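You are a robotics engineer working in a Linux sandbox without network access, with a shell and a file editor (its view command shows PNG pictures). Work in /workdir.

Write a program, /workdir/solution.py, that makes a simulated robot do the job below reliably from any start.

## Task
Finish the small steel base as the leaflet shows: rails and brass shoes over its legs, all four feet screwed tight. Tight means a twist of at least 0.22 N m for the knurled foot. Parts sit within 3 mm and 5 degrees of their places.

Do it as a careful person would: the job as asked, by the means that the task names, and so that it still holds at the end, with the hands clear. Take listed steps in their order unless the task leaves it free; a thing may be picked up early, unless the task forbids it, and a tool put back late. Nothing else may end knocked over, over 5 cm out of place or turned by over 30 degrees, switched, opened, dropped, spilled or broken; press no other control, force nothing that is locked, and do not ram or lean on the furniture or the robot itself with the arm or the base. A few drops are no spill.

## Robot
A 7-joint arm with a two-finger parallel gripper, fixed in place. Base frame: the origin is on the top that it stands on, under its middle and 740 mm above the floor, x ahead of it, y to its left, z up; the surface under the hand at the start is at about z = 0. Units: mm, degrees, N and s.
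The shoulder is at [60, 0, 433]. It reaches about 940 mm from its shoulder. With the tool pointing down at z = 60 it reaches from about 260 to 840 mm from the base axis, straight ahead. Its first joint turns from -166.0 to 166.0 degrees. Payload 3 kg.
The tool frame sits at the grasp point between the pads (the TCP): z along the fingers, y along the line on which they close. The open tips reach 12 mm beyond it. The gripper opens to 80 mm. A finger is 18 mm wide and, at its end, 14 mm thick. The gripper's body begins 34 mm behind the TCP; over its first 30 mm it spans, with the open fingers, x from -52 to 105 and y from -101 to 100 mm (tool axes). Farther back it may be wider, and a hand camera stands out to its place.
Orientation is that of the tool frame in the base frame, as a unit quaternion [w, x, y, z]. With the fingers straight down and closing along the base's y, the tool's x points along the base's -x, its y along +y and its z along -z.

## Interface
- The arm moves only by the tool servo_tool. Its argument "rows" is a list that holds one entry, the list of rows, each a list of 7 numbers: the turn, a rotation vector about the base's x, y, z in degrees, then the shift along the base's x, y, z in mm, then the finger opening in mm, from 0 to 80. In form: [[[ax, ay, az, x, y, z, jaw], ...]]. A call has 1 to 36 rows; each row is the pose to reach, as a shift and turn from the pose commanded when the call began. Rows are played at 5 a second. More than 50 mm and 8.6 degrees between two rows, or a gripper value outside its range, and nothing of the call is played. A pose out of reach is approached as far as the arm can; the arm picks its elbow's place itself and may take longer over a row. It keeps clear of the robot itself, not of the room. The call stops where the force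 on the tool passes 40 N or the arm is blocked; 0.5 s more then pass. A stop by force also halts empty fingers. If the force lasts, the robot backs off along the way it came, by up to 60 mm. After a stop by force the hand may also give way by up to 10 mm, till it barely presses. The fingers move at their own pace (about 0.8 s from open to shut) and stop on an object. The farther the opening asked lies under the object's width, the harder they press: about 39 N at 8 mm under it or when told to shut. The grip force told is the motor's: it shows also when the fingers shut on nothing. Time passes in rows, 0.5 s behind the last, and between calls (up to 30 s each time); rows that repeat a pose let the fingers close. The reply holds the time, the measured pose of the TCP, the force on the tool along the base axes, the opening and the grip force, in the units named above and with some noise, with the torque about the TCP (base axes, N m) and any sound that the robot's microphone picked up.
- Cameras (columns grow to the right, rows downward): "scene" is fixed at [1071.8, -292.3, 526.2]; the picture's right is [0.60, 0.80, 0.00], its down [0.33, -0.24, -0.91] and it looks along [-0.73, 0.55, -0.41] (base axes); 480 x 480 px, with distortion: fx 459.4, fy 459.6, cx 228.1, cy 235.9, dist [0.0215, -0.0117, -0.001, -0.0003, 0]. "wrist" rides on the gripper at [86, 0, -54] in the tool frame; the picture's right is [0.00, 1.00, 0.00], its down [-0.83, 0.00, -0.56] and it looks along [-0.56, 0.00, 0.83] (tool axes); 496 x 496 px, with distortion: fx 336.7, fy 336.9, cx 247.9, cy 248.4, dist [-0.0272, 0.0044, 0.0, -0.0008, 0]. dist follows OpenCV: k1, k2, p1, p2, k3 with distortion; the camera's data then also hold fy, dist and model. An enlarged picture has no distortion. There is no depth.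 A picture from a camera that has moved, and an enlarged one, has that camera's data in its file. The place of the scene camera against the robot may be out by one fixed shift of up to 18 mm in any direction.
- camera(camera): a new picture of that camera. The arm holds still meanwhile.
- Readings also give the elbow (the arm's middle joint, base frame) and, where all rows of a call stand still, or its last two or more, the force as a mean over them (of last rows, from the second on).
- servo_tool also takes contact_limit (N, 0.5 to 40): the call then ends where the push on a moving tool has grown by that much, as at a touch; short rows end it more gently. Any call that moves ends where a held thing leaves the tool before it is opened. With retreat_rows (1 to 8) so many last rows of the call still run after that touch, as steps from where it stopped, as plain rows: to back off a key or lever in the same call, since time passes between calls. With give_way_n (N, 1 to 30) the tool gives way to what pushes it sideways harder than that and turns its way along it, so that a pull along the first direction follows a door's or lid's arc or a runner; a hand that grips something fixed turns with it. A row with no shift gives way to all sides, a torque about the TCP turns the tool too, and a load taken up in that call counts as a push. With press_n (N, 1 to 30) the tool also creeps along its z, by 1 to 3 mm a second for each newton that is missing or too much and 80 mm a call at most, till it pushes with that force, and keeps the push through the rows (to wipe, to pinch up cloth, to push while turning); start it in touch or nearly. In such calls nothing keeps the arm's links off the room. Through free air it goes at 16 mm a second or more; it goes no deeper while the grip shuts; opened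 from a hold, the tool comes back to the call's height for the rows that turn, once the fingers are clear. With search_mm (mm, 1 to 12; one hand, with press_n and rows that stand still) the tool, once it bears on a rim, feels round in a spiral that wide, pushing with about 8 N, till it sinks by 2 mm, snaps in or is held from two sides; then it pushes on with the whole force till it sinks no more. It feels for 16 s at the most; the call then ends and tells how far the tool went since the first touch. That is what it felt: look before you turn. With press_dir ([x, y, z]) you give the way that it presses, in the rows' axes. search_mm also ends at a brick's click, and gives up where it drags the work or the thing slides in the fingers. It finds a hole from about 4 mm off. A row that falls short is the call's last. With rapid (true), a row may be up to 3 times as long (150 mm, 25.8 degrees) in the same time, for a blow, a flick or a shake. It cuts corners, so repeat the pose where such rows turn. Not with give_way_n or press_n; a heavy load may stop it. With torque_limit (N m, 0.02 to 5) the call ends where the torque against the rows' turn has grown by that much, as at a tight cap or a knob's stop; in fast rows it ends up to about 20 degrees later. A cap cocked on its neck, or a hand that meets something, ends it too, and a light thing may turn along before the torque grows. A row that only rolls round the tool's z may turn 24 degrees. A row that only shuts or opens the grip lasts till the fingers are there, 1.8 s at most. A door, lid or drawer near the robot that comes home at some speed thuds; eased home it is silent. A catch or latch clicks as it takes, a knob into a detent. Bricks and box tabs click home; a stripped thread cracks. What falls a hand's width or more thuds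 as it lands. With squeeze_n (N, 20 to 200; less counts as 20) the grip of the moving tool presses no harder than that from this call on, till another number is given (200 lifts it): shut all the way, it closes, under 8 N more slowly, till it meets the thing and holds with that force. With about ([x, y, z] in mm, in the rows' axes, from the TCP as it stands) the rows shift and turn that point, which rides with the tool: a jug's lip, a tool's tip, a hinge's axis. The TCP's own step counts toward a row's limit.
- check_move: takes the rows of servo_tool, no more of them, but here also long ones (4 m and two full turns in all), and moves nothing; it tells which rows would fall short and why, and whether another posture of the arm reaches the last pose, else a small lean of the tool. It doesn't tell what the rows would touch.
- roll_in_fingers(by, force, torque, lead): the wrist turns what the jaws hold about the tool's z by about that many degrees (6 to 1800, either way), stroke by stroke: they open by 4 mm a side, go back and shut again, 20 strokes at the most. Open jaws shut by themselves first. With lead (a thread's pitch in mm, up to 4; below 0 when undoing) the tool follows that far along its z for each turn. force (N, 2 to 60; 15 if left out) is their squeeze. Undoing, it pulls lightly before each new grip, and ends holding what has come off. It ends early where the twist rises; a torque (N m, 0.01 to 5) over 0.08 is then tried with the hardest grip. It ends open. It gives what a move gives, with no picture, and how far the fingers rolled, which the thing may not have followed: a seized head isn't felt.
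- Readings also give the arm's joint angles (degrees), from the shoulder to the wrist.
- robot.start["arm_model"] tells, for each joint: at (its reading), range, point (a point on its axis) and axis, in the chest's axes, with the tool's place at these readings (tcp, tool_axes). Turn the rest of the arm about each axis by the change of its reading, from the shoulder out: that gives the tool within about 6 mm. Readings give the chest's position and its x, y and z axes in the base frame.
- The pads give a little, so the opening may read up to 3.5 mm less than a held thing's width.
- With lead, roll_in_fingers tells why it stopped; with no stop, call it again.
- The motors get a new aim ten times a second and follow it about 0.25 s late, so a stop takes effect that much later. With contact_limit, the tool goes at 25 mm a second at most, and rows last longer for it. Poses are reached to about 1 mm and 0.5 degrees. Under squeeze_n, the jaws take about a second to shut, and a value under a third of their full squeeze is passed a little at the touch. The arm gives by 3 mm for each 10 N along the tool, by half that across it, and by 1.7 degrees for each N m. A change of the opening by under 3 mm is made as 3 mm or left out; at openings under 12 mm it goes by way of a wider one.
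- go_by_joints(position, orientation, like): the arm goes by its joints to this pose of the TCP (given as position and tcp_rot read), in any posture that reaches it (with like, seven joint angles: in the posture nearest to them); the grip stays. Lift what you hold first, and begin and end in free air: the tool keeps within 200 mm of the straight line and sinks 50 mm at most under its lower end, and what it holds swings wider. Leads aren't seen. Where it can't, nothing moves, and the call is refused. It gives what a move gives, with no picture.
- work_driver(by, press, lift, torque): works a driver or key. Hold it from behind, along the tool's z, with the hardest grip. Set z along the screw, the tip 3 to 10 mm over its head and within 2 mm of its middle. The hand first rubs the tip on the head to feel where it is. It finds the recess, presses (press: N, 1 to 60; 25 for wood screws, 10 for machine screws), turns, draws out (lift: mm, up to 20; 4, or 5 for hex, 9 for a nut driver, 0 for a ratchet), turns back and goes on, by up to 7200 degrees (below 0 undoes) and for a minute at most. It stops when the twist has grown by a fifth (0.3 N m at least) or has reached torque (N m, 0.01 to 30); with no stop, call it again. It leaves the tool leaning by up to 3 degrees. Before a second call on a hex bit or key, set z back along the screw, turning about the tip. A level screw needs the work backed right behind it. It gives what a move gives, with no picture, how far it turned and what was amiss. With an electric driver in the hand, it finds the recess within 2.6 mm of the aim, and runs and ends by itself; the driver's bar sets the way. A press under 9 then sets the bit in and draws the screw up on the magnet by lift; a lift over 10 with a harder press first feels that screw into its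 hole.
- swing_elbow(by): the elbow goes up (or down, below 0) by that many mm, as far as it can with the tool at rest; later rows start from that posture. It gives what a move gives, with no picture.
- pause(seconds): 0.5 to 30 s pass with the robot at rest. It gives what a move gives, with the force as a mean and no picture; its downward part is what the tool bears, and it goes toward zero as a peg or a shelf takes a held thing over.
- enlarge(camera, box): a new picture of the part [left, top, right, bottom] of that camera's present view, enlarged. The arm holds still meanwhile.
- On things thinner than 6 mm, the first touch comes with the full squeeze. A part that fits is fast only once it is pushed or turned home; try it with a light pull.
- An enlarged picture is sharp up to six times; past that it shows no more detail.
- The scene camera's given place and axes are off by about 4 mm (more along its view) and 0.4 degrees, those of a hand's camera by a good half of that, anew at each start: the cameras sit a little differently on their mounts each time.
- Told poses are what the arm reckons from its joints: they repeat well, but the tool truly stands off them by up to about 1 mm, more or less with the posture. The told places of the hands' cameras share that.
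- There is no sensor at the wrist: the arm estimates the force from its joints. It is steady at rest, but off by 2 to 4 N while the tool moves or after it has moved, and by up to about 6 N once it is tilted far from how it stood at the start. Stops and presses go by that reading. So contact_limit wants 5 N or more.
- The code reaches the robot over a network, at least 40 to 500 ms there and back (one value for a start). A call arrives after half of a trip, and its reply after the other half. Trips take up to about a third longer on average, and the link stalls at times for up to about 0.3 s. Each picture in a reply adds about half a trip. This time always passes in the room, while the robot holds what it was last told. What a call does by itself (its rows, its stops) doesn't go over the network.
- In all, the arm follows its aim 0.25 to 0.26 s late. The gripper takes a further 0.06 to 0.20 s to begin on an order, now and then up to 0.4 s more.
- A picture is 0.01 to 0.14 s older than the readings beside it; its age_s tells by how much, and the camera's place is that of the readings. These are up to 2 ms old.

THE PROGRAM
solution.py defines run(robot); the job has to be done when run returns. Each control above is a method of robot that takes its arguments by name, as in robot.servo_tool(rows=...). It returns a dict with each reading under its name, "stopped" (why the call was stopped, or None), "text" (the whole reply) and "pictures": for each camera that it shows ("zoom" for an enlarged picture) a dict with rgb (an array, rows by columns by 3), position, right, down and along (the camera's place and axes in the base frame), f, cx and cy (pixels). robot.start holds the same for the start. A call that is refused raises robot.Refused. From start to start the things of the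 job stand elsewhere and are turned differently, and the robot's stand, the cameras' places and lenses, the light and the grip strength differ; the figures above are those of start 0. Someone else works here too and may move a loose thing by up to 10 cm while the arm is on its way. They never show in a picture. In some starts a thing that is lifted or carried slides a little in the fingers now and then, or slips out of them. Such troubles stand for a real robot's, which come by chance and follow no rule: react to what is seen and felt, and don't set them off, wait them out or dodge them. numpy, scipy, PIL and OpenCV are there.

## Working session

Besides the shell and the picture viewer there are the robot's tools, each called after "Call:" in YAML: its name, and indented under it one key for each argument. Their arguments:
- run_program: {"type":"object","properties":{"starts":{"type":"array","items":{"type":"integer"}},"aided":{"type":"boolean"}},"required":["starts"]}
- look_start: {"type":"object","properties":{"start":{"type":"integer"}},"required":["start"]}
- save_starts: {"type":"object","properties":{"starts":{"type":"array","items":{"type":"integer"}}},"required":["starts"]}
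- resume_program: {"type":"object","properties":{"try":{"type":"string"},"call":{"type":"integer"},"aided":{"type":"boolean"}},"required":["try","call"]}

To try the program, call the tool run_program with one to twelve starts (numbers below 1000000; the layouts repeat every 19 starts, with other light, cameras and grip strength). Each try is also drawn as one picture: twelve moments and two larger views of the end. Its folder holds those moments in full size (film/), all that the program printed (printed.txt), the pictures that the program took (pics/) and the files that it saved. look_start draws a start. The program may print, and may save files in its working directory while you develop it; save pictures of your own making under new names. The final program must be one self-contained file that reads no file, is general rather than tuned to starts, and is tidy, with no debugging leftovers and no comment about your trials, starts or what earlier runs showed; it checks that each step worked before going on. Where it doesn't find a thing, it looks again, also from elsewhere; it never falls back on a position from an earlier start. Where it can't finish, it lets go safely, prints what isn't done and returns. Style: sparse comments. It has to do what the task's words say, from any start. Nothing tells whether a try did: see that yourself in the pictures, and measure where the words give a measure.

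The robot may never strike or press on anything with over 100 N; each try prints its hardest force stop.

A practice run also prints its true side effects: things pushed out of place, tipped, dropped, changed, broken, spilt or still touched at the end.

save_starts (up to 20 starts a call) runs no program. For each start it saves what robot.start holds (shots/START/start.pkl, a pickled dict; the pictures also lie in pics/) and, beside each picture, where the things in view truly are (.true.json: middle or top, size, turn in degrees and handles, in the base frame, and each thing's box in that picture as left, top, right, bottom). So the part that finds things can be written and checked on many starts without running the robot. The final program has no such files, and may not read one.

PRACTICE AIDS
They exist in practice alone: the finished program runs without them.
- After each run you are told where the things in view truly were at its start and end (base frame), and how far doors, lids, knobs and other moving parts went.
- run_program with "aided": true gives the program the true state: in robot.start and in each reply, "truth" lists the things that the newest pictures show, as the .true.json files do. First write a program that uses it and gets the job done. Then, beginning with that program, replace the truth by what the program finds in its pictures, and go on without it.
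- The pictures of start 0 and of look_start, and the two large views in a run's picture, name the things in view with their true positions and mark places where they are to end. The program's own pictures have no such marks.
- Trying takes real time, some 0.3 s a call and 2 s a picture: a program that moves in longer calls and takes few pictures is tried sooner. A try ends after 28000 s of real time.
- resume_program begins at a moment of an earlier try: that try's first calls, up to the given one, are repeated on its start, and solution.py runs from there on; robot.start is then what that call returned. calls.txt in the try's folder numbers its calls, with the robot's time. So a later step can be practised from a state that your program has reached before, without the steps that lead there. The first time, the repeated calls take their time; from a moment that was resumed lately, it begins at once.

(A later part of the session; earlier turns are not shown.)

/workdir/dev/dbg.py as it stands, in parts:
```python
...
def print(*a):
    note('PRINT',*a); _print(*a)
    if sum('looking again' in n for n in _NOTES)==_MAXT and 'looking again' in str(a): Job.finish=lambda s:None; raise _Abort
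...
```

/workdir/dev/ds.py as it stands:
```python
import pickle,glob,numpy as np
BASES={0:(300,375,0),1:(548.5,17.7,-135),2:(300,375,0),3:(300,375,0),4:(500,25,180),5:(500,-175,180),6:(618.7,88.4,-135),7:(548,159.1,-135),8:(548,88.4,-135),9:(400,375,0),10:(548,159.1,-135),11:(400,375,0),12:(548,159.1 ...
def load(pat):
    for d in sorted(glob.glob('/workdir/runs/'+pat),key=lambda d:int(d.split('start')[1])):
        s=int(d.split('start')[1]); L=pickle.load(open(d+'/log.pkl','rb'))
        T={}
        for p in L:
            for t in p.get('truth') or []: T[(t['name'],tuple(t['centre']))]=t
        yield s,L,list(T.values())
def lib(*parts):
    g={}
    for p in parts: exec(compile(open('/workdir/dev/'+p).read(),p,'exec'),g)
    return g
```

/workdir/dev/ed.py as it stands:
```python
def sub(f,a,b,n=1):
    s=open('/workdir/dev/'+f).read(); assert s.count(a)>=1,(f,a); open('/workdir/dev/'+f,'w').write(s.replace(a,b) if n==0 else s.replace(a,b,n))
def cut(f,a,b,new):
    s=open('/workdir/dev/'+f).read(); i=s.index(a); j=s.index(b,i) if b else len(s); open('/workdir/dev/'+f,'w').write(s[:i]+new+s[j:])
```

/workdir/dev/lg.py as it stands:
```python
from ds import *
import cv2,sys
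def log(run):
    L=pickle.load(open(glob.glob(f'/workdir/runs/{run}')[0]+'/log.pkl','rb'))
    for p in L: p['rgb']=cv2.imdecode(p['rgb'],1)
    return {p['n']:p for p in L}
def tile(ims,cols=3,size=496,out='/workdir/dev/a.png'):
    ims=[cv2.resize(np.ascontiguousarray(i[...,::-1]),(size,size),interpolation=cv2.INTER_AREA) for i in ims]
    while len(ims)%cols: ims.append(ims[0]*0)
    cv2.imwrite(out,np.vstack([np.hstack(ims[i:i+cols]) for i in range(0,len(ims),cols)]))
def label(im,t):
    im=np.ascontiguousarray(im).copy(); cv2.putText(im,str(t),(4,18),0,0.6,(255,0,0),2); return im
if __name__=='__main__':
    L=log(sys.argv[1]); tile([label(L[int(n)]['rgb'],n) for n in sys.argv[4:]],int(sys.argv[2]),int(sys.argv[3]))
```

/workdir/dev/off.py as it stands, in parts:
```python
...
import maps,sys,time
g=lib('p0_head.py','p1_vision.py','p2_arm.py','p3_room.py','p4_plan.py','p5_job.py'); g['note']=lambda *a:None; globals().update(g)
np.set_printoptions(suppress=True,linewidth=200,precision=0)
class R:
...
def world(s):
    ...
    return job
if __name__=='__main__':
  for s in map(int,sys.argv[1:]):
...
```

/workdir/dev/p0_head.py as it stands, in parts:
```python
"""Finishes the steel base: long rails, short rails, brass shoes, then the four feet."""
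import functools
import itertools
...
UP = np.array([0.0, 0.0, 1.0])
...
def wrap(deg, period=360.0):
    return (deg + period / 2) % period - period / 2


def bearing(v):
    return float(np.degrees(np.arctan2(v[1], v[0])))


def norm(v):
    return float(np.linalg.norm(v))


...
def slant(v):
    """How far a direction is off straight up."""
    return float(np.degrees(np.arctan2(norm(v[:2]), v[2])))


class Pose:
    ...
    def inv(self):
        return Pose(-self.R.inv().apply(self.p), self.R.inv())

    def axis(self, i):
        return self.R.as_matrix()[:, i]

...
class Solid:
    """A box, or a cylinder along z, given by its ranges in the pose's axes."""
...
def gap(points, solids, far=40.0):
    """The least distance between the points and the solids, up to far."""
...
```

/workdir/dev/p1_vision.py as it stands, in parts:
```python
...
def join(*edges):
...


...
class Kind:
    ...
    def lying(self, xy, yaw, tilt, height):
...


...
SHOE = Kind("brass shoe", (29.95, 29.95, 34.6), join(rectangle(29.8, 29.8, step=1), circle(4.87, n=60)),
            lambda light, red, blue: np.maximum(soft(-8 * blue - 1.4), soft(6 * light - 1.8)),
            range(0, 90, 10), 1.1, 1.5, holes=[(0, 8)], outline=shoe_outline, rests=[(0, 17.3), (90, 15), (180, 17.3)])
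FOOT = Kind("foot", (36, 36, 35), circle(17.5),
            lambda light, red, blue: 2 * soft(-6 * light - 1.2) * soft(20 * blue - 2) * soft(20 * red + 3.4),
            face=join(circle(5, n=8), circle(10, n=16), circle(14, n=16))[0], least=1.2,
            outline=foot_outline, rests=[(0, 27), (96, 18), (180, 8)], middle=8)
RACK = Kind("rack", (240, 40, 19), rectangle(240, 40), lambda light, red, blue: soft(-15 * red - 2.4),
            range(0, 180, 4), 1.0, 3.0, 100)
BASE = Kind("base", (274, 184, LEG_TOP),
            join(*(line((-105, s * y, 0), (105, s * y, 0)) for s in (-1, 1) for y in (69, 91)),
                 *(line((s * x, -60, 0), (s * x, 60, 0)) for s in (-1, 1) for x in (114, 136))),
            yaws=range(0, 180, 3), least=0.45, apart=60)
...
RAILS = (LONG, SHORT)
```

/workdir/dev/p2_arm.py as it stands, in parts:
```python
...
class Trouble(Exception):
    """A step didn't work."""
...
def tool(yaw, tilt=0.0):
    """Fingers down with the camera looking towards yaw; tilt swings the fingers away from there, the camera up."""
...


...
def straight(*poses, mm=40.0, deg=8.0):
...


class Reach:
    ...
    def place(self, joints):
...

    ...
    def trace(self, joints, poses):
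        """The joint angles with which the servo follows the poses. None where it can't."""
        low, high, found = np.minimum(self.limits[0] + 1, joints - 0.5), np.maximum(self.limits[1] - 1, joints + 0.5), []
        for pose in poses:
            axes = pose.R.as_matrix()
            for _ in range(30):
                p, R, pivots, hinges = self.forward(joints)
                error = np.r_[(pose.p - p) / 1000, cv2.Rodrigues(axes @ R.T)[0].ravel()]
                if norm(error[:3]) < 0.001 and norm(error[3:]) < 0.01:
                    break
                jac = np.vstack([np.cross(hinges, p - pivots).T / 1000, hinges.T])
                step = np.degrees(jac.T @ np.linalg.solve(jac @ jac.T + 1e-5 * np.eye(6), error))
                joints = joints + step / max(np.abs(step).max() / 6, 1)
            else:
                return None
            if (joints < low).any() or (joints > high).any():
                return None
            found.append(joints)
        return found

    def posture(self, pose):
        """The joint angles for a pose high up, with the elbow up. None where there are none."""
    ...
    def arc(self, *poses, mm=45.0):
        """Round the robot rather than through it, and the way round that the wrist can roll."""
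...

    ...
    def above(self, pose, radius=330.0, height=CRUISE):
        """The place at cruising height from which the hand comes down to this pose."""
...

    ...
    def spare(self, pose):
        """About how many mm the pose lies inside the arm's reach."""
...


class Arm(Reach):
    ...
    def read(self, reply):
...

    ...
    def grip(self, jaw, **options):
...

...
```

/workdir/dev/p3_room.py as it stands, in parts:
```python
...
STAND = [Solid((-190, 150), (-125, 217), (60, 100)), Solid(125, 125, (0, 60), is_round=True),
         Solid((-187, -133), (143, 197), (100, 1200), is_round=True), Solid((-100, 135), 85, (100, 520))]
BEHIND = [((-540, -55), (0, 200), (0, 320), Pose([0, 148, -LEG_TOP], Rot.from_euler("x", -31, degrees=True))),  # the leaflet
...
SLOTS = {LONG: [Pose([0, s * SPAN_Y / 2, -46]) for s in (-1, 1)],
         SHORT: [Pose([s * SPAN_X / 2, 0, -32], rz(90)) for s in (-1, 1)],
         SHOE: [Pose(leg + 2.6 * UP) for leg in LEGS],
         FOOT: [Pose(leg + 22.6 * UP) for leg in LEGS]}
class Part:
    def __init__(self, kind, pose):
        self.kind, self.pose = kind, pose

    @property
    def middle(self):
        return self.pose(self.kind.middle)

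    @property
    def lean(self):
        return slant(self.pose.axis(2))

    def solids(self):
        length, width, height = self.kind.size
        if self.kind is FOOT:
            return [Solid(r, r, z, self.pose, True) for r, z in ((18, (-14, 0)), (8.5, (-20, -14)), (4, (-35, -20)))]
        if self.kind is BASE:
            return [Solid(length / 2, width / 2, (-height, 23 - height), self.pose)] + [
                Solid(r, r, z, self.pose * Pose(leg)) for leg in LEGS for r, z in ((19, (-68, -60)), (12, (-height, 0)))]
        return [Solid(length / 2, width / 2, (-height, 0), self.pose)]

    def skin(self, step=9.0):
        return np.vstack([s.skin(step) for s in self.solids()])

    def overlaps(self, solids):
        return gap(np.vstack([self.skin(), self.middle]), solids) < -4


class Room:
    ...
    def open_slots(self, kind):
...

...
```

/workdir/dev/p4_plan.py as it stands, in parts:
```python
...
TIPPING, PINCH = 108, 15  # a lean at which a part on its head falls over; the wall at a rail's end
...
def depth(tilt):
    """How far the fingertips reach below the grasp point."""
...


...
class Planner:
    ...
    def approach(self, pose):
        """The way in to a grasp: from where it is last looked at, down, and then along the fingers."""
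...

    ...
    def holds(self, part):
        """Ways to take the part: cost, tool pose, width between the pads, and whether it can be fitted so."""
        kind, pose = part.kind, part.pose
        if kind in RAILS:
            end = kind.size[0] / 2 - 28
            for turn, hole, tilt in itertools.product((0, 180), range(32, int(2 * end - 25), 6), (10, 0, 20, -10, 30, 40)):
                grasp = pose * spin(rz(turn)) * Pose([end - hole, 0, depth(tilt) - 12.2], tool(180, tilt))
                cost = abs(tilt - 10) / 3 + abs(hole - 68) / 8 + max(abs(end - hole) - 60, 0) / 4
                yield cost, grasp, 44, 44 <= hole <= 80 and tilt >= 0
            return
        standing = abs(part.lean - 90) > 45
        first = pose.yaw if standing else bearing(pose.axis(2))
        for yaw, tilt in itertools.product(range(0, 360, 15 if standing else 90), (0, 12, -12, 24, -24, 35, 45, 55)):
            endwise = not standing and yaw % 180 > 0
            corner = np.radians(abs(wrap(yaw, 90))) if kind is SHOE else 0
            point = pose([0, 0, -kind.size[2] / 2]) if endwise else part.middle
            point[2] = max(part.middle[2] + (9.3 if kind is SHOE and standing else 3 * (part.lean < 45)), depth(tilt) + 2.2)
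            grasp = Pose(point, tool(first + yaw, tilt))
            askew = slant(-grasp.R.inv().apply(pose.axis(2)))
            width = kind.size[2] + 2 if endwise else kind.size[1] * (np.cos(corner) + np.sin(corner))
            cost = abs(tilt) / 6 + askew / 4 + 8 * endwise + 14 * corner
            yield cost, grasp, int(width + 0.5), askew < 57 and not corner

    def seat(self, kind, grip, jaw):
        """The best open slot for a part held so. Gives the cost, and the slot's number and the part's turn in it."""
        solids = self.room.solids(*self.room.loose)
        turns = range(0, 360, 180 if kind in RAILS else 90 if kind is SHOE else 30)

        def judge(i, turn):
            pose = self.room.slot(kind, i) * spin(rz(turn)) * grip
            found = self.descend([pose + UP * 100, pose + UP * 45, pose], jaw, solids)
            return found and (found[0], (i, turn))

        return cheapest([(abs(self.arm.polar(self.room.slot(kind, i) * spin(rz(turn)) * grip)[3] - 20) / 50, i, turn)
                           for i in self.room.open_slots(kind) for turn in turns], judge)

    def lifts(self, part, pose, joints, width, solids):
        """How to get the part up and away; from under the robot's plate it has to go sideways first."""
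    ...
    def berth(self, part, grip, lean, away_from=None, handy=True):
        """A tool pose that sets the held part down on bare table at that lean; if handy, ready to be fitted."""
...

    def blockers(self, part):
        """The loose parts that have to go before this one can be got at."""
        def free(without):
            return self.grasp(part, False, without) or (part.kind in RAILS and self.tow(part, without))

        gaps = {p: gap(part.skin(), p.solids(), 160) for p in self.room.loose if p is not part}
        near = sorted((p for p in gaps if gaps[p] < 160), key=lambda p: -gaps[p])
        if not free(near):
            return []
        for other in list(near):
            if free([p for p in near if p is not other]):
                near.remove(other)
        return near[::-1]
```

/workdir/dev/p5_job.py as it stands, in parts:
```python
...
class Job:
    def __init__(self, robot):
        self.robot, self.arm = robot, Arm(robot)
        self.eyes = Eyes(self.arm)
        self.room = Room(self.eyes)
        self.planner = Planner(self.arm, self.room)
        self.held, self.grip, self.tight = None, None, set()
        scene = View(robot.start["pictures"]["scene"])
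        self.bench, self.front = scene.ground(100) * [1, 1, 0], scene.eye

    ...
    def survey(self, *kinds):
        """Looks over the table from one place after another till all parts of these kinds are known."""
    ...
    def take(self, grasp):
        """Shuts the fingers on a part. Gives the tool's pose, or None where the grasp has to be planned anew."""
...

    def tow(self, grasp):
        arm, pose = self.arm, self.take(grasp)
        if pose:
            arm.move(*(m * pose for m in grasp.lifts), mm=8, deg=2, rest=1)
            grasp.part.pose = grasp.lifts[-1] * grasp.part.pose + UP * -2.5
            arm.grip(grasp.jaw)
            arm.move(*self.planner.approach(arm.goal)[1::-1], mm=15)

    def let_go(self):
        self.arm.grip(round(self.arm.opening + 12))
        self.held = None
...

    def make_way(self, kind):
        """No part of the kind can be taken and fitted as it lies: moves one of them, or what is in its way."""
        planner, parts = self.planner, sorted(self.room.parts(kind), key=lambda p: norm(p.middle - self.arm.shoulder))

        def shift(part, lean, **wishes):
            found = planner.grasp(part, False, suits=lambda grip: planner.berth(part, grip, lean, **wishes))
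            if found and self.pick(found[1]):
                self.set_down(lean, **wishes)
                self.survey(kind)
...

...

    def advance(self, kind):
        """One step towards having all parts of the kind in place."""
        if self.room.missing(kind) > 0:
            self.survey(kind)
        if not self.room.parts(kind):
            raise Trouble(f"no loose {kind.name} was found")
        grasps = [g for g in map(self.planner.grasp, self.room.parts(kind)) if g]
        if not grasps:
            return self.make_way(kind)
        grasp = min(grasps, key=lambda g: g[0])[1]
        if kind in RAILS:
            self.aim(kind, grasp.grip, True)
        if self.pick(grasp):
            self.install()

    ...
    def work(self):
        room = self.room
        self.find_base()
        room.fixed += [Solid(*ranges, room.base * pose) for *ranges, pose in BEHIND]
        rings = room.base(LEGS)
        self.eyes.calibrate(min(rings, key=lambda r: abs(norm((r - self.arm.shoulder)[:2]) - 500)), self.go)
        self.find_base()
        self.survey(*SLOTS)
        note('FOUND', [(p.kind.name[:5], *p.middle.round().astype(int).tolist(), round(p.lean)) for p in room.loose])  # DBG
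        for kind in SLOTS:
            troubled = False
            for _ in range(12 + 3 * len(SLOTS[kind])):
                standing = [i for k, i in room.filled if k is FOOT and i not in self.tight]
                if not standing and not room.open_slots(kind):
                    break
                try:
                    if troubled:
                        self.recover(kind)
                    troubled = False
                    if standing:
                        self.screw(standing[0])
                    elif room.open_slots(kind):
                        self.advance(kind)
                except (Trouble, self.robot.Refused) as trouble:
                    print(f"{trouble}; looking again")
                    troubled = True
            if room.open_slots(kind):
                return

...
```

```bash
cd /workdir/dev; python3 - <<'EOF'
from off import *
job=world(14); room=job.room; pl=job.planner; arm=job.arm
for yaw in (-45,135,214,34):
  pose=Pose([352,196,34],tool(yaw)); way=pl.approach(pose); top=arm.above(way[0]); q=arm.posture(top); print('posture',q)
  for p in arm.arc(top,way[0])+straight(*way):
    r=arm.trace(q,[p])
    if r is None: print('fail at',p.p,q); break
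    q=r[0]
  else: print(q)
print(arm.hinges.round(3).tolist(), arm.place(np.array([30,30,0,140,0,10,0])).axis(2).round(4).tolist())
EOF
```

```text
posture [ 34. -22.   0. 163.   0.  39.  79.]
[ 34.  37.  -0. 154.  -0. -11.  79.]
posture [  34.  -22.    0.  163.    0.   39. -101.]
[  34.   37.    0.  154.    0.  -11. -101.]
posture [  34.  -22.    0.  163.    0.   39. -180.]
[  34.   37.    0.  154.    0.  -11. -180.]
posture [ 34. -22.   0. 163.   0.  39.  -0.]
[ 34.  37.  -0. 154.  -0. -11.  -0.]
[[0.0, 0.0, 1.0], [-0.042, 0.999, 0.0], [-0.188, -0.008, 0.982], [-0.077, 0.997, -0.007], [0.614, 0.042, -0.788], [-0.069, 0.998, -0.0], [0.0, -0.0, -1.0]] [-0.0004, -0.0002, -1.0]
```

```bash
cd /workdir/dev; python3 - <<'EOF'
from ed import *
sub('p3_room.py','''Solid((-187, -133), (143, 197), (100, 1200), is_round=True), Solid((-100, 135), 85, (100, 520))]''','''Solid((-187, -133), (143, 197), (100, 1200), is_round=True), Solid((-100, 60), 85, (100, 520)),
         Solid((-20, 140), 80, (100, 520), is_round=True)]''')
cut('p4_plan.py','        for yaw, tilt in itertools.product(range(0, 360, 15 if standing','    def seat(','''        floor = RACK.size[2] * (kind is FOOT and part.middle[2] > 29)
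        for yaw, tilt, back in itertools.product(range(0, 360, 15 if standing else 90),
                                                 (0, 7, -7, 15, -15, 24, -24, 33, 42, 49, 56), (0, 6)):
            endwise = not standing and yaw % 180 > 0
            corner = np.radians(abs(wrap(yaw, 90))) if kind is SHOE else 0
            point = pose([0, 0, -kind.size[2] / 2]) if endwise else part.middle
            point[2] = max(part.middle[2] + (9.3 if kind is SHOE and standing else 3 * (part.lean < 45)), floor + depth(tilt) + 2.2)
            if back and (floor or not standing or part.lean > 90):
                continue
            grasp = Pose(point, tool(first + yaw, tilt)) * Pose([0, 0, -back])
            askew = slant(-grasp.R.inv().apply(pose.axis(2)))
            width = kind.size[2] + 2 if endwise else kind.size[1] * (np.cos(corner) + np.sin(corner))
            cost = abs(tilt) / 6 + askew / 4 + 8 * endwise + 14 * corner + back
            yield cost, grasp, int(width + 0.5), askew < 58 and not corner

''')
EOF
python3 why.py | cut -c1-200
```

```text
3 foot [179. 225.  27.] 0 stage 3 {'shut': 462, 'reach': 66} room -99 []
3 foot [179. 225.  27.] 0 stage 0 {'shut': 454, 'reach': 66, 'ok': 7, 'lift': 1} room 13.6 [(14, 49, -78), (10, 56, -78), (9, 49, -79)]
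5 foot [215.  41.  27.] 0 stage 3 {'reach': 250, 'shut': 250, 'ok': 7, 'hand': 18, 'trace': 2, 'links': 1} room 6.9 [(7, 24, 197), (6, 33, 17), (5, 42, 17)]
5 foot [215.  41.  27.] 0 stage 0 {'reach': 250, 'shut': 250, 'ok': 7, 'hand': 18, 'trace': 2, 'links': 1} room 6.9 [(7, 24, 197), (6, 33, 17), (5, 42, 17)]
8 foot [273.  85.  30.] 6 stage 3 {'trace': 33, 'ok': 42, 'shut': 132, 'hand': 19, 'reloc': 2, 'lift': 2, 'arc': 1, 'reach': 33} room 8.2 [(8, 24, 120), (8, 15, 105), (7, 7, 105)]
8 foot [273.  85.  30.] 6 stage 0 {'trace': 42, 'ok': 53, 'hand': 32, 'shut': 101, 'reloc': 2, 'links': 1, 'reach': 33} room 8.2 [(8, 24, 120), (8, 15, 120), (8, 15, 105)]
14 foot [352. 196.  31.] 0 stage 3 {'shut': 189, 'ok': 16, 'trace': 23, 'hand': 3, 'reach': 33} room 5.7 [(6, 56, 125), (6, 56, 110), (6, 56, 95)]
14 foot [352. 196.  31.] 0 stage 0 {'ok': 52, 'shut': 150, 'trace': 28, 'reach': 33, 'hand': 1} room 6.6 [(7, 0, 140), (7, 0, 50), (7, 0, -40)]
18 foot [175.  90.  27.] 0 stage 3 {'reach': 301, 'shut': 212, 'hand': 6, 'ok': 8, 'trace': 1} room 12.3 [(12, 49, -52), (8, 49, -53), (8, 42, -52)]
18 foot [175.  90.  27.] 0 stage 0 {'reach': 301, 'shut': 212, 'hand': 6, 'ok': 8, 'trace': 1} room 12.3 [(12, 49, -52), (8, 49, -53), (8, 42, -52)]
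0 brass s [246. 240.  17.] 0 stage 2 {'shut': 457, 'reach': 69, 'lift': 1, 'reloc': 1} room 11.8 [(12, 56, -112)]
0 brass s [246. 240.  17.] 0 stage 0 {'shut': 368, 'reach': 69, 'reloc': 63, 'ok': 17, 'hand': 10, 'lift': 1} room 16.6 [(17, 56, -112), (14, 49, -112), (14, 42, -82)]
7 foot [351.  76.   8.] 180 stage 3 {'shut': 216, 'trace': 9, 'reloc': 3, 'hand': 3, 'reach': 33} room 15.1 [(15, 24, 48), (6, 15, 48), (5, 56, -102)]
7 foot [351.  76.   8.] 180 stage 0 {'shut': 189, 'trace': 19, 'reloc': 16, 'hand': 6, 'arc': 1, 'reach': 33} room 15.7 [(15, 33, -102), (15, 24, 78), (15, 24, 63)]
13 foot [293. -61.  17.] 96 stage 3 {'shut': 40, 'trace': 1, 'reloc': 3} room 14.4 [(7, 42, 104), (7, 24, 104), (6, 33, 104)]
13 foot [293. -61.  17.] 96 stage 0 {'shut': 40, 'trace': 1, 'reloc': 3} room 14.4 [(12, 24, 104), (7, 42, 104), (6, 33, 104)]
16 foot [ 302. -104.   17.] 96 stage 3 {'shut': 25, 'trace': 5, 'reloc': 14} room 16.0 [(16, 24, 77), (16, 24, -103), (16, 15, 77)]
16 foot [ 302. -104.   17.] 96 stage 0 {'shut': 24, 'trace': 5, 'reloc': 14, 'hand': 1} room 16.0 [(16, 24, 77), (16, 24, -103), (16, 15, 77)]
16 brass s [ 460. -343.   17.] 0 stage 2 {'shut': 394, 'lift': 3, 'ok': 3, 'reloc': 50, 'reach': 67, 'trace': 11} room 25.4 [(22, 49, 113), (22, 33, 68), (21, 42, 83)]
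16 brass s [ 460. -343.   17.] 0 stage 0 {'ok': 19, 'shut': 246, 'hand': 13, 'trace': 39, 'reloc': 139, 'links': 2, 'lift': 3, 'reach': 67} room 30.0 [(30, 7, -96), (29, 7, -21), (29, 7, -51)]
14 brass s [165. 119.  17.] 0 stage 2 {'reach': 234, 'shut': 286, 'hand': 1, 'reloc': 7} room 15.1 [(15, 42, -44), (11, 42, -46), (9, 49, -44)]
14 brass s [165. 119.  17.] 0 stage 0 {'reach': 234, 'shut': 286, 'hand': 1, 'reloc': 7} room 15.1 [(15, 42, -44), (11, 42, -46), (9, 49, -44)]
18 brass s [177. 188.  17.] 0 stage 2 {'shut': 421, 'ok': 9, 'reloc': 31, 'hand': 1, 'reach': 66} room 16.5 [(16, 49, -18), (16, 49, -32), (16, 49, -47)]
18 brass s [177. 188.  17.] 0 stage 0 {'shut': 421, 'ok': 9, 'reloc': 31, 'hand': 1, 'reach': 66} room 16.5 [(16, 49, -18), (16, 49, -32), (16, 49, -47)]
```

```bash
cd /workdir/dev; python3 - <<'EOF'
from ed import *
cut('p5_job.py','    def make_way(self','    def advance','''    def shift(self, part, lean=None, **wishes):
        """Puts a part elsewhere, by default lying as it does now. Tells whether there was a way to try."""
        lean = part.rest if lean is None else lean
        found = self.planner.grasp(part, False, suits=lambda grip: self.planner.berth(part, grip, lean, **wishes))
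        if found and self.pick(found[1]):
            self.set_down(lean, **wishes)
            self.survey(part.kind)
        return bool(found)

    def make_way(self, parts):
        """Moves one of the parts to where it is easier to take, or else what is in its way."""
        parts = sorted(parts, key=lambda p: norm(p.middle - self.arm.shoulder))
        for part in parts:
            if part.rest == 180 and (self.shift(part, TIPPING) or self.shift(part, handy=False, away_from=part)):
                return
            if part.rest < 180 and self.shift(part):
                return
        if any(self.tow(part) for part in parts if part.kind in RAILS):
            return
        for part in parts:
            for other in self.planner.blockers(part):
                if self.shift(other, away_from=part, handy=False) or (other.kind in RAILS and self.tow(other)):
                    return
        self.planner.refused.clear()
        raise Trouble(f"no way was found to take the {parts[0].kind.name}")

''')
sub('p5_job.py','''    def tow(self, grasp):
        arm, pose = self.arm, self.take(grasp)
        if pose:''','''    def tow(self, part):
        """Slides a rail to a better place. Tells whether there was a way to try."""
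        arm, grasp = self.arm, self.planner.tow(part)
        pose = grasp and self.take(grasp)
        if pose:''')
sub('p5_job.py','''            grasp.part.pose = grasp.lifts[-1] * grasp.part.pose + UP * -2.5
''','''            part.pose = grasp.lifts[-1] * part.pose + UP * -2.5
''')
sub('p5_job.py','''approach(arm.goal)[1::-1], mm=15)
''','''approach(arm.goal)[1::-1], mm=15)
            self.survey(part.kind)
        return bool(grasp)
''')
sub('p5_job.py','''        grasps = [g for g in map''','''        shut_in = self.early and not self.room.filled and next(filter(self.planner.shut_in, self.room.loose), None)
        self.early = self.early - 1 if shut_in else 0
        if shut_in:
            return self.make_way([shut_in])
        grasps = [g for g in map''')
sub('p5_job.py','return self.make_way(kind)','return self.make_way(self.room.parts(kind))')
sub('p5_job.py','''self.held, self.grip, self.tight = None, None, set()
''','''self.held, self.grip, self.tight = None, None, set()
        self.early = 7  # moves left for clearing the base's surroundings before the first rail
''')
sub('p5_job.py','range(12 + 3 * len(SLOTS[kind]))','range(30)')
sub('p3_room.py','''    def solids(self):
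        length''','''    @property
    def rest(self):
        return min((tilt for tilt, _ in self.kind.rests), key=lambda tilt: abs(tilt - self.lean))

    def solids(self):
        length''')
sub('p4_plan.py','''    def blockers(self''','''    def shut_in(self, part):
        """Whether a shoe or foot will be much harder to take once the rails are on."""
        if part.kind in RAILS or gap(part.skin(), Part(BASE, self.room.base).solids(), 170) >= 170:
            return False
        later = copy.copy(self.room)
        later.filled = {(kind, i) for kind in (*RAILS, SHOE)[:2 + (part.kind is FOOT)] for i in range(len(SLOTS[kind]))}
        now, then = (Planner(self.arm, room).grasp(part, False, room.loose) for room in (self.room, later))
        return bool(now) and (not then or then[0] > now[0] + 18)

    def blockers(self''')
sub('p0_head.py','import functools','import copy\nimport functools')
s=open('off.py').read(); i=s.index("if __name__"); open('off.py','w').write(s[:i]+'''def dry(job):
    room=job.room; pl=job.planner; out=[]
    def pick(G):
        job.held,job.grip=G.part,G.grip; K=G.part.kind
        out.append(f"{K.name[:2]}/t{slant(-(G.part.pose*G.grip).axis(2)):.0f}{'j%d'%(G.jaw-G.width) if G.jaw-G.width<13 else ''}{'L' if len(G.lifts)>2 else ''}"); return True
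    def install():
        K=job.held.kind; c,(i,_)=pl.seat(K,job.grip,K.size[1]+10); room.filled.add((K,i)); room.loose.remove(job.held); job.held=None
        if c>8: out.append(f'seat{c:.0f}')
    def set_down(lean,**w):
        p=job.held; m=p.middle; T=pl.berth(p,job.grip,lean,**w); p.pose=T*job.grip.inv(); job.held=None
        if lean==TIPPING: p.pose=p.kind.lying(p.middle,bearing(p.pose.axis(2)),*p.kind.rests[1])
        out.append(f"MOVE{lean} {m[:2]}>{p.middle[:2]}")
    def tow(p):
        G=pl.tow(p)
        if G: pose=p.pose*G.grip; m,y=p.middle,p.pose.yaw; p.pose=G.lifts[-1]*p.pose+UP*-2.5; out.append(f"TOW t{slant(-pose.axis(2)):.0f} sp{job.arm.spare(pose):.0f} {(p.middle-m)[:2]} {wrap(p.pose.yaw-y):.0f}")
        return bool(G)
    job.pick,job.set_down,job.tow,job.install,job.survey,job.aim=pick,set_down,tow,install,lambda *k:None,lambda *k:None
    for K in SLOTS:
        for n in range(14):
            if not(room.parts(K) and room.open_slots(K)): break
            t0=time.time()
            try: job.advance(K)
            except Trouble as e: out.append(f"FAIL {e} {[p.middle for p in room.parts(K)]}"); break
            finally:
                if time.time()-t0>15: out.append(f"[{time.time()-t0:.0f}s]")
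        else: out.append('LOOP')
    return ' '.join(out).replace('. ',' ').replace('.]',']')
if __name__=='__main__':
    for s in map(int,sys.argv[1:]): print(s,dry(world(s)),flush=True)
''')
EOF
(timeout 1500 python3 off.py 0 2 4 6 8 10 12 14 16 18 > o1.txt 2>&1 &  timeout 1500 python3 off.py 1 3 5 7 9 11 13 15 17 > o2.txt 2>&1 &) 
python3 - <<'EOF'
from lg import *
ims=[]
for run,ns in (('017_start26',[113]),('017_start31',[127,193,209]),('017_start35',[63]),('017_start28',[196])):
    L=log(run)
    for n in ns:
        k=max(m for m in L if m<=n); ims.append(label(L[k]['rgb'],f'{run[-2:]}:{k}'))
tile(ims,3,440)
EOF
for a in 26:113 31:127 31:193 31:209 35:63; do grep "^${a#*:} .*locate" ../runs/017_start${a%:*}/notes.txt; done
```

```text
113 t=226 c=28 locate long walnut rail 0.59 [-1.6 -1.6  0.1]
127 t=288 c=31 locate long walnut rail 0.02 [0.1 0.2 0.1]
193 t=461 c=63 locate long walnut rail 0.51 [-0.4 -0.4  0.1]
209 t=496 c=68 locate long walnut rail 0.58 [-1.   1.7 -0.2]
63 t=107 c=14 locate long walnut rail 0.84 [-0.1 -0.1 -0.3]
63 t=107 c=14 locate long walnut rail 0.0 [ 0.3 -0.1 -0. ]
```

View /workdir/dev/a.png

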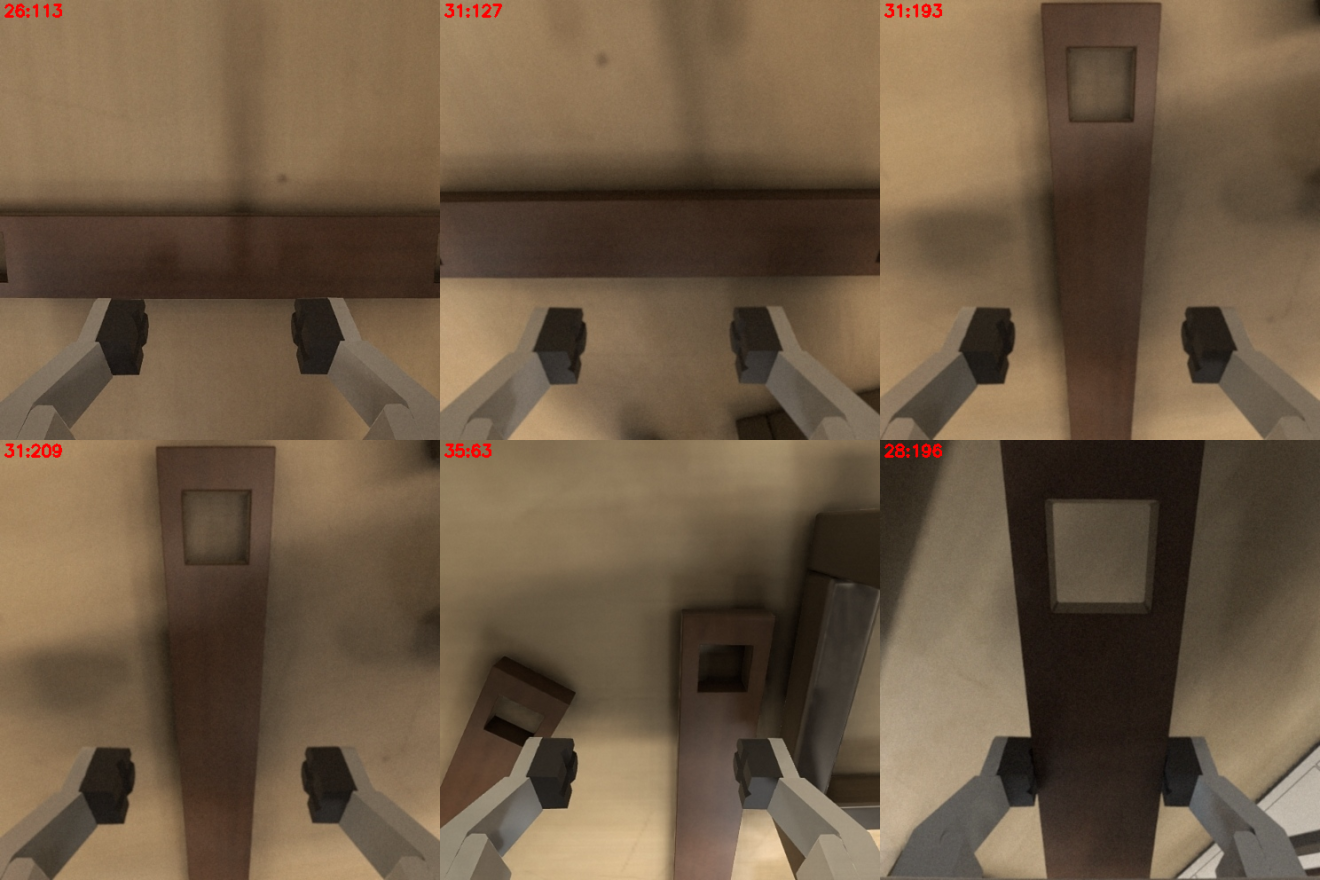

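```bash
cd /workdir; ls dev; cat dev/o1.txt | tail -60; cat dev/o2.txt | tail -60
```

```text
a.png
b.png
bak17
dbg.py
ds.py
e1.py
e2.py
e3.py
e4.py
e5.py
e_lib.py
ed.py
full.sh
ik.py
lg.py
m_scene0.png
m_scene12.png
m_wrist0.png
m_wrist12.png
maps.py
mk.sh
mont.py
o1.txt
o2.txt
off.py
old_p1.py
old_p2.py
old_p3.py
p0_head.py
p1_vision.py
p2_arm.py
p3_room.py
p4_plan.py
p5_job.py
sheet.py
sm.sh
sp.py
t.py
v0.py
v1.py
v2.py
v3.py
v4.py
v5.py
v6.py
v7.py
v8.py
why.py
x0.py
x1.py
x2.py
x3.py
0 br/t0 MOVE0 [246 240]>[321 540] br/t0 MOVE0 [321 540]>[346 565] br/t0 MOVE0 [346 565]>[346 565] br/t0 MOVE0 [346 565]>[346 565] br/t0 MOVE0 [346 565]>[346 565] br/t0 MOVE0 [346 565]>[346 565] br/t0 MOVE0 [346 565]>[346 565] lo/t10L lo/t0L MOVE0 [ 90 334]>[-35 359] [16s] lo/t10 sh/t10 sh/t10 br/t0 br/t0 br/t7 br/t15 MOVE0 [346 565]>[346 590] br/t0 fo/t0 fo/t7 fo/t0 fo/t15
2 lo/t10L lo/t0L MOVE0 [ 84 333]>[  9 358] [16s] lo/t10 sh/t10 sh/t10 MOVE0 [502 473]>[527 473] sh/t20 seat12 br/t7 br/t15 br/t0j9 br/t15 fo/t0 fo/t0 fo/t0 fo/t24
4 br/t0 MOVE0 [508 173]>[483 198] lo/t10 lo/t10 sh/t10 MOVE0 [ 242 -107]>[ 317 -207] sh/t10 sh/t20 MOVE0 [312 -43]>[ 362 -168] sh/t0 br/t0 br/t0 br/t24 br/t33L MOVE0 [567 165]>[692 240] br/t0 fo/t0 fo/t0 fo/t0 fo/t0
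6 lo/t10 TOW t18 sp33 [-145   39] 0 lo/t10 sh/t10 TOW t0 sp237 [ -28 -106] 0 sh/t10 br/t0 br/t0 br/t0 br/t7 fo/t0 fo/t7 fo/t33 fo/t33
8 br/t0 MOVE0 [459 212]>[359 362] fo/t0 MOVE0 [414 168]>[289 293] lo/t10 lo/t10 sh/t10 TOW t18 sp279 [  51 -141] 0 sh/t10 br/t0 br/t15 br/t33j9 br/t56L fo/t0 fo/t0 fo/t0 fo/t7
10 fo/t0 MOVE0 [418 232]>[293 282] lo/t10 lo/t10 MOVE0 [739 430]>[614 455] lo/t10 sh/t10 br/t0 br/t0 br/t0 br/t24 fo/t0 fo/t0 fo/t7 fo/t7
12 br/t0 MOVE0 [486 302]>[411 427] lo/t10 TOW t10 sp22 [-110   10] 25 lo/t10 sh/t10 sh/t10 MOVE0 [456 -43]>[ 556 -118] sh/t10 br/t0 br/t0 br/t0 br/t0 fo/t0 fo/t0 fo/t7 fo/t33
14 fo/t0 MOVE0 [352 196]>[252 346] lo/t10 TOW t18 sp38 [-143   46] 12 lo/t10 sh/t10 sh/t40L MOVE0 [429 -23]>[ 554 -148] sh/t10 br/t0 br/t7 br/t49L br/t33L MOVE0 [165 119]>[340 369] br/t0 fo/t0 fo/t0 fo/t0 fo/t7
16 lo/t10 lo/t10 MOVE0 [ 638 -582]>[ 663 -407] lo/t10 sh/t0 sh/t10 br/t0 br/t0 br/t33 br/t56L fo/t0 fo/t7 fo/t24 fo/t15 MOVE96 [ 302 -104]>[ 377 -104] fo/t49
18 lo/t10 TOW t36 sp17 [-90 -63] 0 lo/t10 sh/t10 TOW t24 sp255 [  59 -138] 0 sh/t10 br/t0 br/t42 br/t56L br/t42L fo/t0 fo/t0 fo/t0 fo/t42
1 lo/t10 lo/t10 sh/t10 sh/t40L MOVE0 [ 442 -171]>[ 517 -296] sh/t10 br/t0 br/t0 br/t0 br/t7 fo/t0 fo/t0 fo/t24 fo/t7
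3 fo/t42 MOVE0 [179 225]>[404  25] lo/t10L [39s] lo/t10L [36s] sh/t10 sh/t10 br/t0 br/t0 br/t0 br/t7 fo/t0 fo/t0 fo/t0 fo/t0
5 br/t0 MOVE0 [507 -32]>[582 143] lo/t10 lo/t10 sh/t10 sh/t0 br/t0 br/t0 br/t24 br/t0 fo/t0 fo/t0 fo/t56L fo/t24
7 lo/t10 TOW t36 sp21 [-146  -34] 12 lo/t10 sh/t10 sh/t10 MOVE0 [468 -58]>[ 568 -108] sh/t10 br/t0 br/t15 br/t33 br/t42 fo/t0 fo/t0 fo/t15 fo/t56L MOVE108 [351  76]>[276 301] [41s] fo/t42
9 br/t0 MOVE0 [392 226]>[392  76] lo/t40L lo/t10 MOVE0 [195 350]>[170 350] lo/t30 sh/t10 sh/t10 MOVE0 [622 445]>[622 420] sh/t0 br/t0 br/t0 br/t0 br/t15 fo/t0 fo/t0 fo/t0 fo/t0
11 lo/t30L lo/t10L MOVE0 [182 271]>[ 57 346] lo/t10 sh/t10 sh/t0 br/t0 br/t0 br/t15 br/t15 fo/t0 fo/t0 fo/t0 fo/t0
13 lo/t30 TOW t18 sp33 [-105   34] -12 lo/t10 sh/t10 sh/t10 MOVE0 [ 290 -262]>[ 265 -287] sh/t0 br/t0 br/t0 br/t7 br/t7 MOVE0 [472 -15]>[572  10] br/t7 fo/t0 fo/t0 fo/t33 fo/t42L MOVE96 [293 -61]>[393 114] fo/t49
15 lo/t10L MOVE0 [ 32 290]>[  7 365] lo/t10 lo/t10 MOVE0 [212 350]>[162 350] lo/t30 sh/t10 sh/t10 br/t0 br/t0 br/t7 br/t0j9 fo/t0 fo/t0 fo/t0 fo/t0
17 br/t0 MOVE0 [512 186]>[487 186] lo/t10 TOW t18 sp27 [-147   31] 12 lo/t10 sh/t10 TOW t10 sp271 [  31 -147] 0 sh/t10 br/t0 br/t0 br/t0 br/t7 fo/t0 fo/t0 fo/t24 fo/t0 MOVE96 [321  96]>[321 221] fo/t42
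```

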